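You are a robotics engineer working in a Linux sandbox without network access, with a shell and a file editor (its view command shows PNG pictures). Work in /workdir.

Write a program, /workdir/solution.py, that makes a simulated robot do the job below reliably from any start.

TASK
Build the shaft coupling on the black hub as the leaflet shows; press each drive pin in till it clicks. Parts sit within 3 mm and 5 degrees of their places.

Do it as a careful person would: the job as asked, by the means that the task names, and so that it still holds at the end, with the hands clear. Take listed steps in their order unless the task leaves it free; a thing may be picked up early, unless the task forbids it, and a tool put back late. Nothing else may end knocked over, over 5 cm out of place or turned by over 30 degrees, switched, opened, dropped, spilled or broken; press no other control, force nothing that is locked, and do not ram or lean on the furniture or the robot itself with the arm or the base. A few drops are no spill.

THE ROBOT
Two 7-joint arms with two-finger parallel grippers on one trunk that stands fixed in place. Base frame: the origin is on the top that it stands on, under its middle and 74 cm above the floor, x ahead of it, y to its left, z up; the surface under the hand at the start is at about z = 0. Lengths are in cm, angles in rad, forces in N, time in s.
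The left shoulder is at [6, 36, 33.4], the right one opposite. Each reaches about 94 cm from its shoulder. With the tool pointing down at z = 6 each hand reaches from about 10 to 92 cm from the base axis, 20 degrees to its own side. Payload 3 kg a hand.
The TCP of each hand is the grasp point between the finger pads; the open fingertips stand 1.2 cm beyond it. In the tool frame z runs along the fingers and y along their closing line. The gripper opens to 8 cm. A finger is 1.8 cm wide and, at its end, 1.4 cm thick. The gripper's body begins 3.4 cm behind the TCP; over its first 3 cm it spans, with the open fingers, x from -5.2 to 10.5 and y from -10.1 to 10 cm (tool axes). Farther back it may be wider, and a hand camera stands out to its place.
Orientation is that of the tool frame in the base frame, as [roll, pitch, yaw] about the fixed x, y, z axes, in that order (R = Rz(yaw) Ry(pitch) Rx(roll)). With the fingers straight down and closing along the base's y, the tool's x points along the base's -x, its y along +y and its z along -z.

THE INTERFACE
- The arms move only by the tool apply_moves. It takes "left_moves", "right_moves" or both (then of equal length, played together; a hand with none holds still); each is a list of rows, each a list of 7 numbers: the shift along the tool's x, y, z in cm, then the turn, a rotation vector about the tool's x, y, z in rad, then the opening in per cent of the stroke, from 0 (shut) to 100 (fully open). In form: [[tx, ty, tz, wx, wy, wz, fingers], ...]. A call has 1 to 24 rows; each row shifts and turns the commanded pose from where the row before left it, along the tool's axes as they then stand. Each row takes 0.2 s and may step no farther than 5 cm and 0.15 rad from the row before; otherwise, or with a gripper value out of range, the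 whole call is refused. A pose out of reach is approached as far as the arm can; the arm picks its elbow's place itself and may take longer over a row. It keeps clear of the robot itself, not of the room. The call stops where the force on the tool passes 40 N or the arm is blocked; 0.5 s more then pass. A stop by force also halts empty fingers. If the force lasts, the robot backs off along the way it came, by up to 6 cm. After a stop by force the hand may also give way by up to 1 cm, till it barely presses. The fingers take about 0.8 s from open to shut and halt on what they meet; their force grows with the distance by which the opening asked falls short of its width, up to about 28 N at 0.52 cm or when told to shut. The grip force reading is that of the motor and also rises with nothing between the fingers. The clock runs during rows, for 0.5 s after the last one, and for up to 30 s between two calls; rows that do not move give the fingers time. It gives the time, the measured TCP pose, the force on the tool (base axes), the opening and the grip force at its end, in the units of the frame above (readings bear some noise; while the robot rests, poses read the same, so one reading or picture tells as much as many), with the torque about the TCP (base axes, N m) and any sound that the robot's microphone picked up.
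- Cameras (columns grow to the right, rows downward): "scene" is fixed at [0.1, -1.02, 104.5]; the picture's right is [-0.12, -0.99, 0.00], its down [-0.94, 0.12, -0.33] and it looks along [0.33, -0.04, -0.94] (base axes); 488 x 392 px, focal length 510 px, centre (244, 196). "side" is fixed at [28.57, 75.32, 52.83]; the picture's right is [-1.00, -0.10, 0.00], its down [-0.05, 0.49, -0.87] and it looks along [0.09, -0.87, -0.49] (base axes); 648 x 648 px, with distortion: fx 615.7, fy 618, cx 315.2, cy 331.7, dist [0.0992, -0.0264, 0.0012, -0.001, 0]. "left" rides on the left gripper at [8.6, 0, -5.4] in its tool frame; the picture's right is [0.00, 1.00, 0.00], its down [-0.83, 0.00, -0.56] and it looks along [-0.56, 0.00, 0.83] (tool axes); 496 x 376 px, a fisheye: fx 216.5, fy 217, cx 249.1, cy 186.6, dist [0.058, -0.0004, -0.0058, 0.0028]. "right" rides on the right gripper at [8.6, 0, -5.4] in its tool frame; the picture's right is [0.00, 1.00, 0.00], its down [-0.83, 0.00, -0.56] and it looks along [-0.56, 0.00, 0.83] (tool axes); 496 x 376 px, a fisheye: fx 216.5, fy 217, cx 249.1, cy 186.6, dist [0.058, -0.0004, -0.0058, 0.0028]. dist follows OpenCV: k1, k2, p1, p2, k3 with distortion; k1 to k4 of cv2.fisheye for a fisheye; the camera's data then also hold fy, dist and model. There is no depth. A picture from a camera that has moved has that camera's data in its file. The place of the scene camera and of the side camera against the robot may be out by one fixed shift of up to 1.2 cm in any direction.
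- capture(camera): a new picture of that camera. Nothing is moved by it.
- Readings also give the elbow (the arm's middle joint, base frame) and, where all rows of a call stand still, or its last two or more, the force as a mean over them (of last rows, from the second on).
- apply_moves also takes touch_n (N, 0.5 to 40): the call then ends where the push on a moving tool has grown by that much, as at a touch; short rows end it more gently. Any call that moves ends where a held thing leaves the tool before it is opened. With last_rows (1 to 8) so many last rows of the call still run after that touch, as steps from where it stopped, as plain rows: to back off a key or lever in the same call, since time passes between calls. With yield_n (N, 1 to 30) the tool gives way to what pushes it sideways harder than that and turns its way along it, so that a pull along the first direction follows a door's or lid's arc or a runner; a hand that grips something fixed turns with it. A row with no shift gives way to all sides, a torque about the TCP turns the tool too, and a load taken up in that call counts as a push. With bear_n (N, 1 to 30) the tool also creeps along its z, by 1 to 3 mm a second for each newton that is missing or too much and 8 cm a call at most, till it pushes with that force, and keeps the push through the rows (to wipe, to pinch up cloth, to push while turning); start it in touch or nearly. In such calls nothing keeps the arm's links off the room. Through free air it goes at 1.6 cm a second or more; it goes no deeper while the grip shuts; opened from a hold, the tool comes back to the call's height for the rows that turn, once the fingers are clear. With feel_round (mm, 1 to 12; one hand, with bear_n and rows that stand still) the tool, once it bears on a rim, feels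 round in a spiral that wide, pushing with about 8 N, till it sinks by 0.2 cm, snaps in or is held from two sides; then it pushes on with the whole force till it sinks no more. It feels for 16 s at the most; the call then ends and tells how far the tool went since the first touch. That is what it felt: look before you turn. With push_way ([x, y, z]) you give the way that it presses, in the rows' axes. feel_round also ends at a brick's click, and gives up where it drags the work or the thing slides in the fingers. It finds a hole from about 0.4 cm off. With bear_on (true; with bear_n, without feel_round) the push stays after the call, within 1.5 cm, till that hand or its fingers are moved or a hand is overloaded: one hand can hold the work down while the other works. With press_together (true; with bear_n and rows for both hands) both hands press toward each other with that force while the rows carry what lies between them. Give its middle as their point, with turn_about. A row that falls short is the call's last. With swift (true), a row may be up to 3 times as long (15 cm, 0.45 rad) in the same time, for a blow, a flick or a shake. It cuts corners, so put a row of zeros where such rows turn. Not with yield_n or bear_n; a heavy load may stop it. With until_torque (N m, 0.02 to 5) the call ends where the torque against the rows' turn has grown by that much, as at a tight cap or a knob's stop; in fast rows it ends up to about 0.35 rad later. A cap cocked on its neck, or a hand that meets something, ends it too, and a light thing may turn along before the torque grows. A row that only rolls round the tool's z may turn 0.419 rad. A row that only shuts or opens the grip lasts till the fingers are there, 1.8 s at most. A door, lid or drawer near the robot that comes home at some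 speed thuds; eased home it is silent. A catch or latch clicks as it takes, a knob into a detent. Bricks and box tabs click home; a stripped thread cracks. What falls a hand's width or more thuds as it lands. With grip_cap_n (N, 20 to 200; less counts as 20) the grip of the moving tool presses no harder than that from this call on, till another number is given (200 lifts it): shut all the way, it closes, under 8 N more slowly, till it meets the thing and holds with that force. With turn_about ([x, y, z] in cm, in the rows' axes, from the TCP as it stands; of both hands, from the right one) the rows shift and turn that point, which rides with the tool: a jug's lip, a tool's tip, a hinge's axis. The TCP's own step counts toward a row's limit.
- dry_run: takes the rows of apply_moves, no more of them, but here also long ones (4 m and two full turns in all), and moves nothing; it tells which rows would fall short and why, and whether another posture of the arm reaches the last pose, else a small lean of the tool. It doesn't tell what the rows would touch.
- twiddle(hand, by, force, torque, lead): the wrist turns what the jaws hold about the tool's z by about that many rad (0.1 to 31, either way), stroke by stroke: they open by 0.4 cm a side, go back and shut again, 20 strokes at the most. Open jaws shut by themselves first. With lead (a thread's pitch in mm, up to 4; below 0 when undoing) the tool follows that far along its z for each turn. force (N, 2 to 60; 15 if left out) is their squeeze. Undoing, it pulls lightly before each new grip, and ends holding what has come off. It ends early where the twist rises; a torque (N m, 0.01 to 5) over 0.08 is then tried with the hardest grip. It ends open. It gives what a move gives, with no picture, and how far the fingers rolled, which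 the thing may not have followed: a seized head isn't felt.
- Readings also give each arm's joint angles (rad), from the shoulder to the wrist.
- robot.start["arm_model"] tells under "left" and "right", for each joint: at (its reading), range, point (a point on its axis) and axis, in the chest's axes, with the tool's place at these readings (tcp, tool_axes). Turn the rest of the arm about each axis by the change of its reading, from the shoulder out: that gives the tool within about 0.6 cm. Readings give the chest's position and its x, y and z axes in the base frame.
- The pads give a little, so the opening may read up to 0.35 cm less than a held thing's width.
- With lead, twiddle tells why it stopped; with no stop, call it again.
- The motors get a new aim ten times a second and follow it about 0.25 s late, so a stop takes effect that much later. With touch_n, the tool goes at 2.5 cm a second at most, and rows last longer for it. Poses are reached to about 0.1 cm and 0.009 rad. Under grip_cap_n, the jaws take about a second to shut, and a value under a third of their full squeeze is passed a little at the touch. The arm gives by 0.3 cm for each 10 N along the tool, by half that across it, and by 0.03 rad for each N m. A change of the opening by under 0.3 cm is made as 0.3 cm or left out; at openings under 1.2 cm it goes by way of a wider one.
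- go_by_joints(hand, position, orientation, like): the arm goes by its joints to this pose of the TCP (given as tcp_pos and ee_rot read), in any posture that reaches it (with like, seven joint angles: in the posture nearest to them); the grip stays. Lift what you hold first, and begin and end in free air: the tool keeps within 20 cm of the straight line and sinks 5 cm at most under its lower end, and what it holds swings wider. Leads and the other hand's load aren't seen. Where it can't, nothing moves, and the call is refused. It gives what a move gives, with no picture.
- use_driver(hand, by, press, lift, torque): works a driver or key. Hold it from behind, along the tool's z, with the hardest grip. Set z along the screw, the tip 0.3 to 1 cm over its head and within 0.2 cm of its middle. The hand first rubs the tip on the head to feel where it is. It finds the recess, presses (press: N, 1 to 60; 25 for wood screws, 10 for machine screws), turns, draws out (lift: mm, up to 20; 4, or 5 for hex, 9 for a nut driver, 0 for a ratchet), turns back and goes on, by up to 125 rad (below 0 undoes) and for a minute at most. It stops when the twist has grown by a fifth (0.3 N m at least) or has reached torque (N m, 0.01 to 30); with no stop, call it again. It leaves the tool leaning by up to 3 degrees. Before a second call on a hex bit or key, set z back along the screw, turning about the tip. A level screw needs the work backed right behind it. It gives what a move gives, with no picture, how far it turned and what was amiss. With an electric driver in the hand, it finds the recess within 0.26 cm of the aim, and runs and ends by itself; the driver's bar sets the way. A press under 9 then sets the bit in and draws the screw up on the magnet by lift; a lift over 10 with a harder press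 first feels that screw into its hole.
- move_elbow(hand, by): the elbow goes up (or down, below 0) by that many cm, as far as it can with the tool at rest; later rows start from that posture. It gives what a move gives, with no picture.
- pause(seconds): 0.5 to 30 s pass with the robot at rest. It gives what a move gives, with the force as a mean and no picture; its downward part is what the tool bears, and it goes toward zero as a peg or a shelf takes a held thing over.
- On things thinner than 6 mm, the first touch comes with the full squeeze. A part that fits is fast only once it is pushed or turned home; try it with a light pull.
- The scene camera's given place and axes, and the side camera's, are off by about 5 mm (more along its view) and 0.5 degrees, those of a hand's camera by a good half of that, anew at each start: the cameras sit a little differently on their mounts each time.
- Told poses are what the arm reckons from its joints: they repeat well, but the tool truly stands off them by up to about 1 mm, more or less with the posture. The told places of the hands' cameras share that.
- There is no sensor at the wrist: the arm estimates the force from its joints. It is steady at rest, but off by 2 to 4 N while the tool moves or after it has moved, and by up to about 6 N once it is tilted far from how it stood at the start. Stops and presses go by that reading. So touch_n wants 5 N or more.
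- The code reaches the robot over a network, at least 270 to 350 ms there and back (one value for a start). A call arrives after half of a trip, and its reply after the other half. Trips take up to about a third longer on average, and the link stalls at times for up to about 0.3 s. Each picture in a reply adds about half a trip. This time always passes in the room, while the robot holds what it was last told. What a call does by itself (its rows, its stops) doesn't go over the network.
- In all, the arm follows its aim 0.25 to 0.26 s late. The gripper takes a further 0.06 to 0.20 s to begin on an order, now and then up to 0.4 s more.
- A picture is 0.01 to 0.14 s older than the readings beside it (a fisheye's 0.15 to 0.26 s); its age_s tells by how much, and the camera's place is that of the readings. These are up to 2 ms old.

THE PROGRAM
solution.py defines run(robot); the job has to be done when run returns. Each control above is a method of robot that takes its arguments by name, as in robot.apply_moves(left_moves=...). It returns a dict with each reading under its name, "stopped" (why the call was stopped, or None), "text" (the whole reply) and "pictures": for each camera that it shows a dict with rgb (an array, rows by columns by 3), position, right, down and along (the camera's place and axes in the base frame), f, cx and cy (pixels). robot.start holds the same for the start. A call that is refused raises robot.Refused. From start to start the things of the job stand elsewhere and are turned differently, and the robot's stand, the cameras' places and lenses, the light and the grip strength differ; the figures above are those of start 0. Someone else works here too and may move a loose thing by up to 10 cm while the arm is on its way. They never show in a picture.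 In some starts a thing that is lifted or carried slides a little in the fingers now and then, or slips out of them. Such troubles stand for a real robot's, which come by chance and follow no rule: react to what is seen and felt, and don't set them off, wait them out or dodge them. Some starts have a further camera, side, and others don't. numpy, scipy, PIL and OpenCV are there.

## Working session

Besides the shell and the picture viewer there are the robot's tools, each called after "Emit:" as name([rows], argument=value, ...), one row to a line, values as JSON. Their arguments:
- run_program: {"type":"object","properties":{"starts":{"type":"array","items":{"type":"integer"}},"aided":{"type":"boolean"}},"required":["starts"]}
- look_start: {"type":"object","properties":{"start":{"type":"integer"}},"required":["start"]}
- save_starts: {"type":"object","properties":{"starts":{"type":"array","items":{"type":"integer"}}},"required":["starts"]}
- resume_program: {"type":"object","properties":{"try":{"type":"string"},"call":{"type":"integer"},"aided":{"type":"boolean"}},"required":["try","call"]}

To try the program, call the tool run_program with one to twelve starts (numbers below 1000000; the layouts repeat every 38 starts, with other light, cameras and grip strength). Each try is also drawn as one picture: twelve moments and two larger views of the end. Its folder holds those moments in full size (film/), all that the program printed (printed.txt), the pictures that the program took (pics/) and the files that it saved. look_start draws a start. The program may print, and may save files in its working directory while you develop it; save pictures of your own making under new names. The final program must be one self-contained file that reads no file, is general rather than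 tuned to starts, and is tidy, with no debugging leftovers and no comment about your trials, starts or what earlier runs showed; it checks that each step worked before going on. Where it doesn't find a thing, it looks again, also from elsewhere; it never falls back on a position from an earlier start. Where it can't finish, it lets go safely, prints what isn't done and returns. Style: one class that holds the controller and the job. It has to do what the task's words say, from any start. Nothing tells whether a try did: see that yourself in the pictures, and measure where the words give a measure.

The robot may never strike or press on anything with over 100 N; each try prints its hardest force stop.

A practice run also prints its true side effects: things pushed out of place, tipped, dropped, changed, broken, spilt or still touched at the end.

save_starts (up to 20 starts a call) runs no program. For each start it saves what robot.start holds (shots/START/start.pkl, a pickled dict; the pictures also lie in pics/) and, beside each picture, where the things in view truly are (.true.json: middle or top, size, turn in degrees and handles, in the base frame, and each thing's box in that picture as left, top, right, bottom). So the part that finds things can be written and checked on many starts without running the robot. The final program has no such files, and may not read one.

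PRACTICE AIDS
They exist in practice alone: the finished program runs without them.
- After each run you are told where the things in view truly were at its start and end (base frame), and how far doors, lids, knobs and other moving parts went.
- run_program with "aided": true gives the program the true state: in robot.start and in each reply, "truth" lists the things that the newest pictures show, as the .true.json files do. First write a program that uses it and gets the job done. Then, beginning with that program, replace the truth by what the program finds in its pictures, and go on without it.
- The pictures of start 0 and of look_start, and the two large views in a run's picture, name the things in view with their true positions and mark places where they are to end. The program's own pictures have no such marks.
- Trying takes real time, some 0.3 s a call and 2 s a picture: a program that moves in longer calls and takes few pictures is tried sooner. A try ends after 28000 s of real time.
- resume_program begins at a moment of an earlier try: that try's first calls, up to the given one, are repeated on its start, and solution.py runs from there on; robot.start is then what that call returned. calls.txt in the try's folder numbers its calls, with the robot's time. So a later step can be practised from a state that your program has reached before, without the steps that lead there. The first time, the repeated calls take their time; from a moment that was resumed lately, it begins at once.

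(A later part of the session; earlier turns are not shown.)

```bash
cd /workdir; ls; wc -l src/*; cat src/f_handle.py src/f_x_stray.py src/g_job.py
```

```text
034_start165.pkl
034_start168.pkl
base.py
base2.py
build.sh
cam.py
core.py
core_new.py
core_old.py
det.py
dev.npy
dev.py
e1.py
e2.py
e3.py
e4.py
e5.py
e6.py
e7.py
ed.py
ends.py
ev.sh
exp.py
exp_build.py
exp_diag.py
exp_drop.py
exp_res.py
felt.py
felt2.py
final.sh
fix3.npy
fp.py
held.py
hubpics.py
k0.py
kin.py
lay.py
layouts.pkl
loc.py
meas.py
mkres.py
model.py
moved.py
new.pkl
off.py
offl.py
old.pkl
p.py
pics
probe.pkl
proxy.py
racks.py
runs
sh.sh
shots
show.sh
slides.py
solution.py
solution_f1.py
solution_f2.py
solution_f3.py
src
src_v1
src_v2
src_v3
src_v4
src_v5
src_v6
src_v7
src_v8
src_v9
st.py
start0
t.py
t10.py
t11.py
t12.py
t13.py
t14.py
t15.py
t16.py
t17.py
t18.py
t19.py
t2.py
t20.py
t21.py
t3.py
t4.py
t5.py
t6.py
t7.py
t8.py
t9.py
tools.py
tops.py
tops2.py
tr.sh
v
wrap.py
  189 src/a_head.py
  182 src/a_vision.py
  282 src/b_motion.py
  212 src/c_see.py
  118 src/d_survey.py
  117 src/e_plan.py
  208 src/f_handle.py
  166 src/f_x_stray.py
  151 src/g_job.py
 1625 total

    # ------------------------------------------------------------------ handling

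    def lower(self, hand, position, slow_for, axes=None, force=10.0, step=0.18, **options):
        """Along the fingers to a position under force guard, slowly at the end; tells whether it met nothing."""
        axes = self.arms[hand].aim[1] if axes is None else axes
        return (self.move(hand, position - slow_for * axes[:, 2], axes, step=0.5, touch_n=10.0, **options)
                and self.move(hand, position, step=step, touch_n=force, **options))

    def close_on(self, hand, kind, width):
        """Grips a part; only lightly if it is of rubber, or a pin that could shoot out from between its ends."""
        lightly = kind == "buffer" or width == PIN.height
        if lightly:
            self.set_fingers(hand, width + 0.15, rest=1)
        self.set_fingers(hand, width - 0.5 if lightly else 0, rest=1)
        if self.reading["stopped"]:
            self.move(hand, rest=4)
        if not self.holds(hand, width - min(0.6, width / 4), width + 0.2):
            self.release(hand, width + 1.0)
            raise RuntimeError(f"the {hand} hand has not got hold of the {kind}")

    def release(self, hand, opening):
        self.arms[hand].load = None
        self.set_fingers(hand, opening, rest=2)

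    def grip(self, part, grasp):
        """From above a part down around it and shut."""
        hand = grasp.hand
        position, axes = self.grasp_pose(part, grasp)
        self.arms[hand].opening = grasp.opening
        arrived = self.lower(hand, position, 0.5, axes=axes, step=0.25, may_fall_short=True)
        if not arrived and np.linalg.norm(self.pose(hand)[0] - position) > 0.4:
            self.arms[hand].bad_poses.append((position, axes))
            raise RuntimeError(f"the fingers do not get down beside the {part.kind}")
        self.close_on(hand, part.kind, grasp.width)

    def pick(self, part, grasp):
        """Checks from two places that a part lies still, grips it and lifts it. False if it lay otherwise."""
        hand, yaw, tilt = grasp.hand, part.yaw, max(grasp.tilt, 0)
        first = self.look_at([hand], at(part.xy, 0.8), 13 + 2 * PARTS[part.kind].radius + 6 * tilt, tilt,
                             yaw + grasp.turn)
        self.note(first)
        if not self.knows(part) or abs(wrap(part.yaw - yaw)) > 1 or np.isinf(self.grasp_costs(hand, part, [grasp])[0]):
            return False
        position, axes = self.grasp_pose(part, grasp)
        self.set_fingers(hand, grasp.opening)
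        self.travel(hand, position - 5.5 * axes[:, 2], axes)
        if grasp.tilt > -0.3:
            second = self.look(hand)
            again = self.measure([second], part)
            if again.fit < 0.3 or apart(again.xy, part.xy) > 0.4:
                self.count_as_lost(part)
                return False
            vars(part).update(vars(self.measure([first, second], part)))
            if abs(wrap(part.yaw - yaw)) > 1:
                return False
        self.count_as_lost(part)
        self.grip(part, grasp)
        position, axes = self.pose(hand)
        base, turned = at(part.xy), turn_z(part.yaw)
        base -= axes[:, 1] * (axes[:, 1] @ (base - position))
        if part.kind == "pin":
            base, turned = base + turned @ [PIN.height / 2, 0, PIN.radius], turned @ turn_y(-np.pi / 2)
        self.arms[hand].load = Record(kind=part.kind, base=axes.T @ (base - position), axes=axes.T @ turned,
                                      grasp=grasp)
        self.lost = None
        self.withdraw(hand)
        self.back_out(hand)
        return True

    def put_down(self, hand, wanted=lambda part: True, keep_out=()):
        """Lays what a hand holds on a free spot, if possible one that is as wanted."""
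        load = self.arms[hand].load
        grasp = changed(load.grasp, opening=load.grasp.width + 1.0, room=0.5)
        for _ in range(3):
            part = Record(kind=load.kind, range=99.0)
            choice = None
            for xy in self.free_spots(part, keep_out)[:60:3]:
                turns = AZIMUTHS[::2]
                laid = [changed(part, xy=xy, yaw=yaw) for yaw in turns]
                positions, axes = map(np.array, zip(*(self.grasp_pose(p, grasp) for p in laid)))
                costs = self.costs(hand, positions, axes, finger_balls(grasp.opening), self.obstacles(), approach=12.0)
                options = [laid[k] for k in np.argsort(costs) if np.isfinite(costs[k])]
                good = next((p for p in options if wanted(p)), None)
                choice = good or choice or next(iter(options), None)
                if good:
                    break
            if choice is None:
                break
            self.note(self.look_at([hand], at(choice.xy), 18, 0.6 * grasp.tilt, choice.yaw + grasp.turn))
            if np.isfinite(self.grasp_costs(hand, choice, [grasp])[0]) and gaps(
                    np.r_[choice.xy, 0.5, self.span(choice)][None], self.obstacles()) > 1.0:
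                position, axes = self.grasp_pose(choice, grasp)
                self.travel(hand, position - 6 * axes[:, 2], axes)
                self.lower(hand, position - 0.05 * UP, 1.2, force=7.0)
                self.release(hand, grasp.opening)
                self.withdraw(hand)
                self.parts.append(choice)
                return
        raise RuntimeError(f"there is no free spot for the {load.kind}")

    def hand_over(self, giver):
        """The other hand takes the pin by its thick end, so that it points along the fingers."""
        taker = OTHER[giver]
        side = np.sign(self.arms[giver].shoulder[1])
        position, axes = at((42, -15 * side), 18), downward(side * (np.pi / 2 + 0.1), -0.35)
        load = self.arms[giver].load
        taking = axes @ np.array([[0, 0, 1], [0, -1, 0], [1, 0, 0]])
        thick_end = position + axes @ (load.base - [PIN.height, 0, 0])
        grip = thick_end + (PIN.height - PIN.grip) * taking[:, 2]
        self.travel(giver, position, axes)
        self.travel(taker, grip - 7 * taking[:, 2], taking, alone=False)
        try:
            self.arms[taker].opening = PIN.width + 1.5
            if not self.move(taker, grip, step=0.45, touch_n=10.0):
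                raise RuntimeError("the taking hand bumped against the pin")
            self.close_on(taker, "pin", PIN.width)
            self.release(giver, PIN.width + 1.5)
            slanted = Record(hand=taker, turn=0.0, tilt=1.0, width=PIN.width, offset=np.array([-1.4, 0, 2.8]))
            self.arms[taker].load = Record(kind="pin", base=PIN.grip * UP, axes=downward(0.0), grasp=slanted)
        finally:
            leaving = giver if self.arms[taker].load else taker
            self.move(leaving, self.arms[leaving].aim[0] - 9 * self.arms[leaving].aim[1][:, 2], step=2.5)
        return taker

    def thread(self, hand, kind, home):
        """Brings a held part down into its place, feeling for the way in where it meets a rim."""
        def short():
            return self.pose(hand)[0][2] - home[2]

        entry = {"spacer": SPIGOT_TOP, "pin": FACE}.get(kind, PIN_TOP) - PARTS[kind].seat
        if self.lower(hand, home + (entry - 0.8) * UP, 1.3, force=6.0, step=0.1) and kind != "pin":
            self.move(hand, home - 0.1 * UP, step=0.2, touch_n=8.0)
        self.robot.note("SHORT", kind, self.clicked, np.round(self.pose(hand)[0] - home, 2))
        for _ in range(2):
            if short() > (0.85 if kind == "pin" else 0.25):
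                self.move(hand, rest=4, bear_n=12.0, feel_round=4.0)
        if short() > entry - 0.5:
            raise RuntimeError(f"the {kind} does not find its way in")
        if kind == "pin" and not self.clicked:
            self.move(hand, at(self.arms[hand].aim[0], home[2] - 0.9), step=0.13, touch_n=28.0)

    def press(self, hand, kind, xy):
        """Presses a part on the hub down with the fingertips; tells how far it then stands proud."""
        shape = PARTS[kind]
        top = at(xy, shape.seat + (BOSS_TOP if kind == "cover" else shape.height) + TIP)
        self.withdraw(hand, max(FREE_HEIGHT, top[2] + 2.5))
        self.set_fingers(hand, 0 if kind == "pin" else 2 * shape.bore + 0.45)
        depth, force = (2.0, 38.0) if kind == "pin" else (1.2, 14.0)
        self.lower(hand, top - depth * UP, depth + 0.8, force=force, step=0.15)
        proud = self.pose(hand)[0][2] - top[2]
        self.robot.note("PRESS", kind, self.clicked, round(proud, 2))
        self.withdraw(hand, max(FREE_HEIGHT, top[2] + proud + 1.5))
        return proud

    def seat(self, hand, index):
        """Puts what a hand holds in its place on the hub."""
        load = self.arms[hand].load
        kind, shape = load.kind, PARTS[load.kind]
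        turns = np.arange(6) * SIXTH + load.grasp.turn if kind == "cover" else AZIMUTHS
        cost, azimuth = self.best_seat(hand, kind, index, turns)
        if np.isinf(cost):
            raise RuntimeError(f"the {hand} hand cannot reach the {kind}'s place")
        turn = azimuth - self.hub.yaw
        view = self.look_at_hub(hand, azimuth, *((17, 0.0, 0.0) if kind == "cover" else ()))
        if kind == "cover":
            shift, twist, fit = self.measure_load(view)
            self.robot.note("INHAND", kind, np.round(load.base, 2), np.round(load.axes @ shift, 2), round(twist, 3), round(fit, 2))
            if fit < 0.25:
                raise RuntimeError("the cover does not sit in the hand as it should")
            load.base, turn = load.base + load.axes @ shift, turn - twist
        axes = downward(self.hub.yaw + turn)
        home = at(self.site(index), shape.seat) - axes @ load.base
        self.unchecked = Record(hand=hand, load=load, turn=turn)
        self.travel(hand, home + (PIN_TOP + 1.5 - shape.seat) * UP, axes)
        self.clicked = False
        self.thread(hand, kind, home)
        self.release(hand, shape.width + 0.6)
        self.check_seat(index)

    def check_seat(self, index):
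        """Makes sure of the part under the hand by its click or by touch. One that stays proud is taken off again."""
        hand, load = self.unchecked.hand, self.unchecked.load
        kind, shape = load.kind, PARTS[load.kind]
        position, axes = self.pose(hand)
        xy = self.site(index) + axes[:2, 1] * (axes[:2, 1] @ (position[:2] - self.site(index)))
        proud = 0.0 if kind == "pin" and self.clicked else self.press(hand, kind, xy)
        self.robot.note("SHOWS", kind, index, self.clicked, round(proud, 2), self.robot.fitted(kind, self.site(index)))
        if (self.clicked or abs(proud) < 0.15) if kind == "pin" else abs(proud) < 0.4:
            self.stacks[index].append(kind)
        elif proud > 0:
            self.set_fingers(hand, shape.width + 1.2)
            self.lower(hand, at(xy, shape.seat + shape.grip + proud - 0.1), 0.5)
            self.close_on(hand, kind, shape.width)
            self.arms[hand].load = load
            self.withdraw(hand, PIN_TOP + 1.5 + shape.grip)
            raise RuntimeError(f"the {kind} does not go home")
        self.unchecked = None
        self.withdraw(hand)

    def check_again(self, index):
        """Comes back to a place on the hub after trouble there, to feel whether the part has stayed."""
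        hand, shape = self.unchecked.hand, PARTS[self.unchecked.load.kind]
        self.look_at_hub(hand, self.hub.yaw + self.unchecked.turn, 18)
        self.travel(hand, at(self.site(index), PIN_TOP + 2.5 + shape.grip),
                    downward(self.hub.yaw + self.unchecked.turn))
        self.clicked = False
        self.check_seat(index)

    # ------------------------------------------------------------------ strays

    def unexplained(self, view, kind):
        """The view without the known things that have the colour of a kind of part."""
        alike = [other for other in COLOUR if COLOUR[other] == COLOUR[kind]]
        blocks = self.stack_blocks([[other for other in stack if other in alike] for stack in self.stacks])
        blocks += [b for part in self.parts if part.kind in alike for b in self.part_blocks(part)]
        if COLOUR[kind] == "pale":
            blocks += [block(self.site(index), FACE, 0.9, bottom=FACE) for index in HOLES]
            blocks += [block(self.hub.xy, SPIGOT_TOP, PARTS["hub"].width / 2, bottom=FACE), *self.rack[1:]]
        return masked(view, *(hull(b, 0.25) for b in blocks))

    def odd_spots(self, view, kind):
        """Small patches of a kind's colour in a view that neither a known part nor the surroundings account for."""
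        cell = 0.25
        points, seen = top_view(self.unexplained(view, kind), self.table, 2.5, cell, view.position[2])
        mask, r = getattr(seen, COLOUR[kind]), np.hypot(*stencil(cell, 5.5))
        score = share(mask, r < PARTS[kind].radius) - 3 * share(mask, (r > 4) & (r < 5.5))
        spots = []
        for i, j, _ in peaks(score, 0.3, 4 / cell):
            foot = shadow(view, points[i, j])
            ray = np.insert(np.linspace(foot, view.position, 40), 3, 0.0, -1)
            if self.on_table(foot[:2], 2) and gaps(ray, self.uprights()) > 1.5:
                spots.append(points[i, j])
        return spots

    def look_round(self, point):
        """Pictures of a point from above and from as many sides as the arms allow."""
        views = [self.look_at(OTHER, point, 18, 0.4, aim=0.3)]
        for turn in (0, 2.1, -2.1):
            with suppress(RuntimeError):
                views.append(self.look_at(OTHER, point, 18, 0.0, azimuth_of(views[0].tool[1]) + turn, 0.4))
        for view in views:
            self.note(view)
        return views

    def locate(self, kind, near, views):
        """The stray where the lines of sight to an odd patch meet; None unless that is a likely place for one."""
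        cell, stray = 0.2, Record(kind=kind)
        sideways = np.arange(-6, 6, cell)
        points = at(near) + np.stack(np.meshgrid(sideways, sideways, np.arange(cell / 2, 9, cell), indexing="ij"), -1)
        shown, odd = ([getattr(colours(view, points.reshape(len(points), -1, 3)), COLOUR[kind]) for view in some]
                      for some in (views, [self.unexplained(view, kind) for view in views]))
        votes = (np.any(odd, 0) * (0.75 * np.mean(shown, 0) + 0.25 * np.mean(odd, 0))).reshape(points.shape[:3])
        balls, things = np.insert(points[..., None, :], 3, 0.0, -1), self.obstacles()[len(self.uprights()):]
        free = (gaps(balls, things) > 0) & (gaps(balls, self.uprights()) > 1)
        solid = (votes > 0.7) & free & self.on_table(points[..., :2], 1)
        density = gaussian_filter(solid * votes, 0.5 / cell, mode="constant")
        if density.max() < 0.22:
            return None
        middle = points.reshape(-1, 3)[density.argmax()]
        body = points[solid & (np.linalg.norm(points - middle, axis=-1) < 2 * self.span(stray) + 0.4)]
        x, y, z = body.mean(0) - 0.3 * UP
        spread, ways = np.linalg.eigh(np.cov(body[:, :2].T))
        long = spread[1] > 2.5 * spread[0]
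        reach = PIN.height if kind == "pin" and not long else self.span(stray) + 0.5  # of a standing pin, the top shows
        rests = gaps(np.array([[x, y, z, reach]]), things + [TOP]) < 0
        self.robot.note("LOCATE", kind, near.round(1), round(density.max(), 2), len(body), np.round([x, y, z], 2), rests, self.robot.fitted(kind, body.mean(0)))
        return (changed(stray, xy=np.array([x, y]), z=z, yaw=np.arctan2(ways[1, 1], ways[0, 1]), long=long)
                if rests else None)

    def stray_grasp(self, stray):
        """The best way to grip a part that lies anyhow, such that the jaws cannot close on a fitted one instead."""
        width, best = PARTS[stray.kind].width, None
        turns = np.array([0, 0.25, -0.25] if stray.kind == "pin" and stray.long else np.pi / 2 + AZIMUTHS[:12])
        blocks = self.obstacles() + [TOP]
        as_wide = [[kind for kind in stack if PARTS[kind].width > width - 0.6] for stack in self.stacks[:CENTRE]]
        fitted = self.stack_blocks(as_wide) + self.part_blocks(self.hub)[1:]
        for depth, play, tilt, hand in product((0.9, 0.65, 0.4, 0.15), (1.8, 0.9), (0.0, 0.3, -0.3, 0.6), OTHER):
            least = 4 * (0.9 - depth) + 1.5 * (play < 1) + 4 * abs(tilt)
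            if best and best.cost < least:
                continue
            height = least_height(tilt) + max(stray.z - depth - 0.17, 0)
            grasps = [Record(hand=hand, turn=turn, tilt=tilt, width=width, opening=width + play, room=0.3,
                             offset=at((stray.z - height) * np.tan(tilt) * heading(turn), height),
                             cost=least + (stray.z < 1.8) * 6 * abs(wrap(turn - turns[0], np.pi)))
                      for turn in np.r_[turns, turns + np.pi]]
            for grasp, cost in zip(grasps, self.grasp_costs(hand, stray, grasps, blocks)):
                grasp.cost += cost
                between = placed(finger_balls(0.0), *self.grasp_pose(stray, grasp))
                if grasp.cost < (best.cost if best else np.inf) and gaps(between, fitted) > 0:
                    best = grasp
        return best

    def lay_right(self, stray, grasp):
        """Moves a stray to a free spot and sets it down aslant, from where any part falls the right way up."""
        hand = grasp.hand
        position, axes = self.grasp_pose(stray, grasp)
        self.travel(hand, position - 5.5 * axes[:, 2], axes)
        self.arms[hand].opening = grasp.opening
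        self.lower(hand, position, 1.5, force=6.0, may_fall_short=True)
        among_pins = apart(stray.xy, self.hub.xy) < PARTS["hub"].radius
        self.set_fingers(hand, grasp.width - 0.6 if among_pins else 0, rest=3)
        if not self.holds(hand):
            self.arms[hand].bad_poses.append((position, axes))
            raise RuntimeError(f"the {hand} hand has not got hold of the stray {stray.kind}")
        tilt = min(grasp.tilt + 0.85, max(TILTS))
        base = at(stray.xy, stray.z - PARTS[stray.kind].height / 2) - self.pose(hand)[0]
        self.arms[hand].load = Record(kind=stray.kind, base=axes.T @ base, axes=axes.T,
                                      grasp=changed(grasp, turn=0.0, tilt=tilt, offset=least_height(tilt) * UP))
        self.lost = None
        self.withdraw(hand, position[2] + 7)
        self.put_down(hand)

    def drag(self, part, top):
        """Draws a part that cannot be gripped into the open, under the shut fingertips."""
        radius, blocks = PARTS[part.kind].radius, self.obstacles(part)
        paths = at(part.xy, top) + np.linspace(0, DRAG, 7)[:, None] * heading(AZIMUTHS)[:, None]
        hindrance = np.minimum(gaps(np.insert(paths[:, 1:, None], 3, 0.0, -1), blocks) - radius, 0.3).sum(1)
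        ends = np.insert(paths[:, -1:] * [1, 1, 0], 3, radius, -1)
        merit = 3 * hindrance + np.minimum(gaps(ends, blocks), 5) - 9 * ~self.on_table(ends[:, 0, :2], 8)
        fingers = finger_balls(0.0)
        for way, tilt, ahead in product(heading(AZIMUTHS[np.argsort(-merit)[:3]]), (0.0, 0.5, 0.8, 0.95),
                                        (0.0, 0.5, 1.0, 1.7)):
            if ahead > radius + (0.6 if tilt == 0 else -0.1):
                continue
            axes = downward(AZIMUTHS, tilt)
            touching = at(part.xy, top) + ahead * way - axes @ [-0.9 * (tilt > 0), 0, TIP]
            options = []
            for hand in OTHER:
                costs = sum(self.costs(hand, touching + 0.05 * UP + run * way, axes, fingers, blocks, approach, 0.15)
                            for run, approach in ((0, 6.0), (DRAG / 3, 0), (2 * DRAG / 3, 0), (DRAG, 0)))
                options.append((costs.min(), hand, touching[costs.argmin()], axes[costs.argmin()]))
            cost, hand, position, axes = min(options, key=lambda option: option[0])
            if np.isfinite(cost):
                self.robot.note("DRAG", part.kind, part.xy.round(2), round(top, 2), way.round(2), tilt, ahead, hand)
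                self.travel(hand, position - 5.5 * axes[:, 2], axes)
                self.set_fingers(hand, 0)
                self.lower(hand, position, 1.5, force=5.0, may_fall_short=True)
                if not self.reading["stopped"]:
                    self.move(hand, position - 0.6 * UP, step=0.1, touch_n=5.0, may_fall_short=True)
                self.move(hand, self.pose(hand)[0] - 0.15 * UP, may_fall_short=True)
                self.move(hand, self.arms[hand].aim[0] + DRAG * way, step=0.3, touch_n=15.0, may_fall_short=True)
                self.withdraw(hand)
                part.xy = part.xy + DRAG * way[:2]
                self.count_as_lost(part)
                return
        raise RuntimeError(f"no hand can get at the {part.kind}")

    def rescue(self, kind, views):
        """One try at getting a stray that shows in the views onto the open table; tells whether there was one."""
        tried = []
        for spot in chain.from_iterable(self.odd_spots(view, kind) for view in views):
            if not self.missing(kind) or any(apart(spot, other) < 4 for other in tried):
                continue
            tried.append(spot)
            stray = self.locate(kind, spot, self.look_round(spot))
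            if stray and self.missing(kind):
                self.lost = stray
                grasp = self.stray_grasp(stray)
                if grasp:
                    self.lay_right(stray, grasp)
                elif gaps(np.r_[stray.xy, stray.z, 0][None], self.cover_blocks()) < 0:
                    self.set_aside(self.loose("cover"))
                else:
                    self.drag(stray, stray.z + min(PARTS[kind].radius, PARTS[kind].height / 2))
                return True
        return False

    def find_lost(self):
        """One try at finding a lost part near its last place or on the hub, and at putting it right."""
        kind = self.lost.kind
        views = self.sweep([self.lost.xy, self.hub.xy], 28, lambda: not self.missing(kind))
        if not self.rescue(kind, views):
            self.lost = None

    # ------------------------------------------------------------------ the job

    def loose(self, kind):
        """The loose parts of a kind, those near the hub first."""
        return sorted((part for part in self.parts if part.kind == kind), key=lambda part: apart(part.xy, self.hub.xy))

    def search(self, kind):
        """Looks all over the table for a part, lying as it should or else anyhow. At last it shifts the cover."""
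        for spots, height in ((SURVEY, 40), ([self.hub.xy] + SEARCH, 32)):
            views = self.sweep(spots, height, lambda: self.loose(kind))
            if self.loose(kind) or self.rescue(kind, views):
                return
        if self.loose("cover"):
            self.set_aside(self.loose("cover"))
        raise RuntimeError(f"no {kind} is to be seen")

    def set_aside(self, parts, wanted=lambda part: True, keep_out=()):
        """One try at laying the first of the parts that a hand can get at on a free spot, or else one in the way."""
        for part in chain(parts, chain.from_iterable(map(self.blockers, parts))):
            grasp = self.any_grasp(part)
            if grasp:
                if self.pick(part, grasp):
                    self.put_down(grasp.hand, wanted, keep_out)
                return
        part = parts[0]
        self.note(self.look_at(OTHER, at(part.xy), 18))
        if self.knows(part) and not self.any_grasp(part):
            self.drag(part, 2 * PIN.radius if part.kind == "pin" else PARTS[part.kind].height)

    def place_hub(self):
        """One try at bringing the hub where the hands reach all of it; tells whether it is there."""
        goal = self.hub_place()
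        if apart(goal, self.hub.xy) < 1:
            return True
        way = [block(xy, FACE, PARTS["hub"].radius + 1.5) for xy in np.linspace(self.hub.xy, goal, 5)]
        in_the_way = [part for part in self.parts if gaps(np.r_[part.xy, 1, self.span(part)][None], way) < 0]
        if in_the_way:
            self.set_aside(in_the_way, keep_out=[block(goal, FACE, 11)] + way)
            return False
        grasp = self.any_grasp(self.hub, self.obstacles(self.hub) + self.part_blocks(self.hub)[:1])
        if not grasp:
            return True
        hand = grasp.hand
        self.look_at_hub(hand, self.hub.yaw + grasp.turn, tilt=grasp.tilt)
        position, axes = self.grasp_pose(self.hub, grasp)
        self.travel(hand, position - 5.5 * axes[:, 2], axes)
        self.grip(self.hub, grasp)
        position, by = self.arms[hand].aim[0], at(goal - self.hub.xy)
        try:
            for waypoint in (position + 0.6 * UP, position + 0.6 * UP + by):
                self.move(hand, waypoint, step=0.4)
            self.move(hand, position + by, step=0.2, touch_n=10.0)
        finally:
            self.hub.xy = self.hub.xy + (self.pose(hand)[0] - position)[:2]
            self.release(hand, grasp.opening)
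        self.withdraw(hand)
        for hand in OTHER:
            self.calibrate(hand)
        return False

    def make_room(self):
        """One try at laying aside a part that the pins on the hub would hem in; tells whether there is none."""
        built = self.fixtures() + self.part_blocks(self.hub) + self.stack_blocks([["pin"] for _ in HOLES])
        hemmed = [part for part in self.parts if not self.any_grasp(part, built, [1]) and self.any_grasp(part)]
        if hemmed:
            self.set_aside(hemmed)
        return not hemmed

    def fetch(self, kind, index):
        """Brings a part to its place. One that lies badly for that is only laid better."""
        seat_costs = {hand: self.best_seat(hand, kind, index)[0] for hand in OTHER}
        if np.isinf(min(seat_costs.values())):
            raise RuntimeError(f"no hand reaches the {kind}'s place")
        parts = self.loose(kind)
        for part in parts:
            grasp = self.direct_grasp(part, seat_costs)
            if grasp:
                if self.pick(part, grasp):
                    self.seat(self.hand_over(grasp.hand) if kind == "pin" else grasp.hand, index)
                return
        self.set_aside(parts, lambda laid: self.direct_grasp(laid, seat_costs))

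    def fit(self, kind, index):
        """One try at fitting a part; tells whether it is fitted."""
        if self.unchecked:
            self.check_again(index)
        elif self.lost:
            self.find_lost()
        elif self.loose(kind):
            self.fetch(kind, index)
        else:
            self.search(kind)
        return kind in self.stacks[index]

    def clear_hands(self):
        """Brings both hands into free air, empty."""
        for hand, arm in self.arms.items():
            if not arm.load and self.reading[hand + "_grip_force"] > 3 and self.reading[hand + "_width"] > 0.3:
                self.release(hand, self.reading[hand + "_width"] + 1.2)
            self.withdraw(hand)
        for hand, arm in self.arms.items():
            self.back_out(hand)
            if arm.load:
                self.put_down(hand)

    def persist(self, step, *arguments):
        """Tries a step till it tells that it is done."""
        deadline = self.reading["time_s"] + PATIENCE
        for attempt in range(TRIES):
            if self.reading["time_s"] > deadline:
                break
            if attempt % (TRIES // 2) == 0:
                for arm in self.arms.values():
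                    arm.bad_poses = []
            try:
                self.clear_hands()
                if step(*arguments):
                    return
            except (RuntimeError, ValueError, self.robot.Refused) as trouble:
                print(f"Trouble: {trouble}")
                self.robot.note("TROUBLE", trouble)
        raise RuntimeError(f"{step.__name__} fails time after time")

    def stand_down(self):
        """Leaves both hands empty and clear of the work, as far as that can be done."""
        for step, *arguments in ((self.clear_hands,), *product((self.let_go, self.park), OTHER)):
            try:
                step(*arguments)
            except (RuntimeError, ValueError, self.robot.Refused) as trouble:
                print(f"Trouble: {trouble}")

    def let_go(self, hand):
        """Sets a part that is still held down on whatever lies below."""
        load = self.arms[hand].load
        if load:
            self.move(hand, at(self.pose(hand)[0]), step=0.3, touch_n=7.0, may_fall_short=True)
            self.release(hand, load.grasp.width + 1.0)
            self.withdraw(hand, self.pose(hand)[0][2] + 8)

    def build(self):
        try:
            for step in (self.survey, self.place_hub, self.make_room):
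                self.persist(step)
            for kind, index in STEPS:
                self.persist(self.fit, kind, index)
        except RuntimeError as trouble:
            print(f"Giving up: {trouble}")
        self.stand_down()
        missing = [kind for kind, index in STEPS if kind not in self.stacks[index]]
        print("Not fitted: " + ", ".join(missing) if missing else "The coupling is built.")
```

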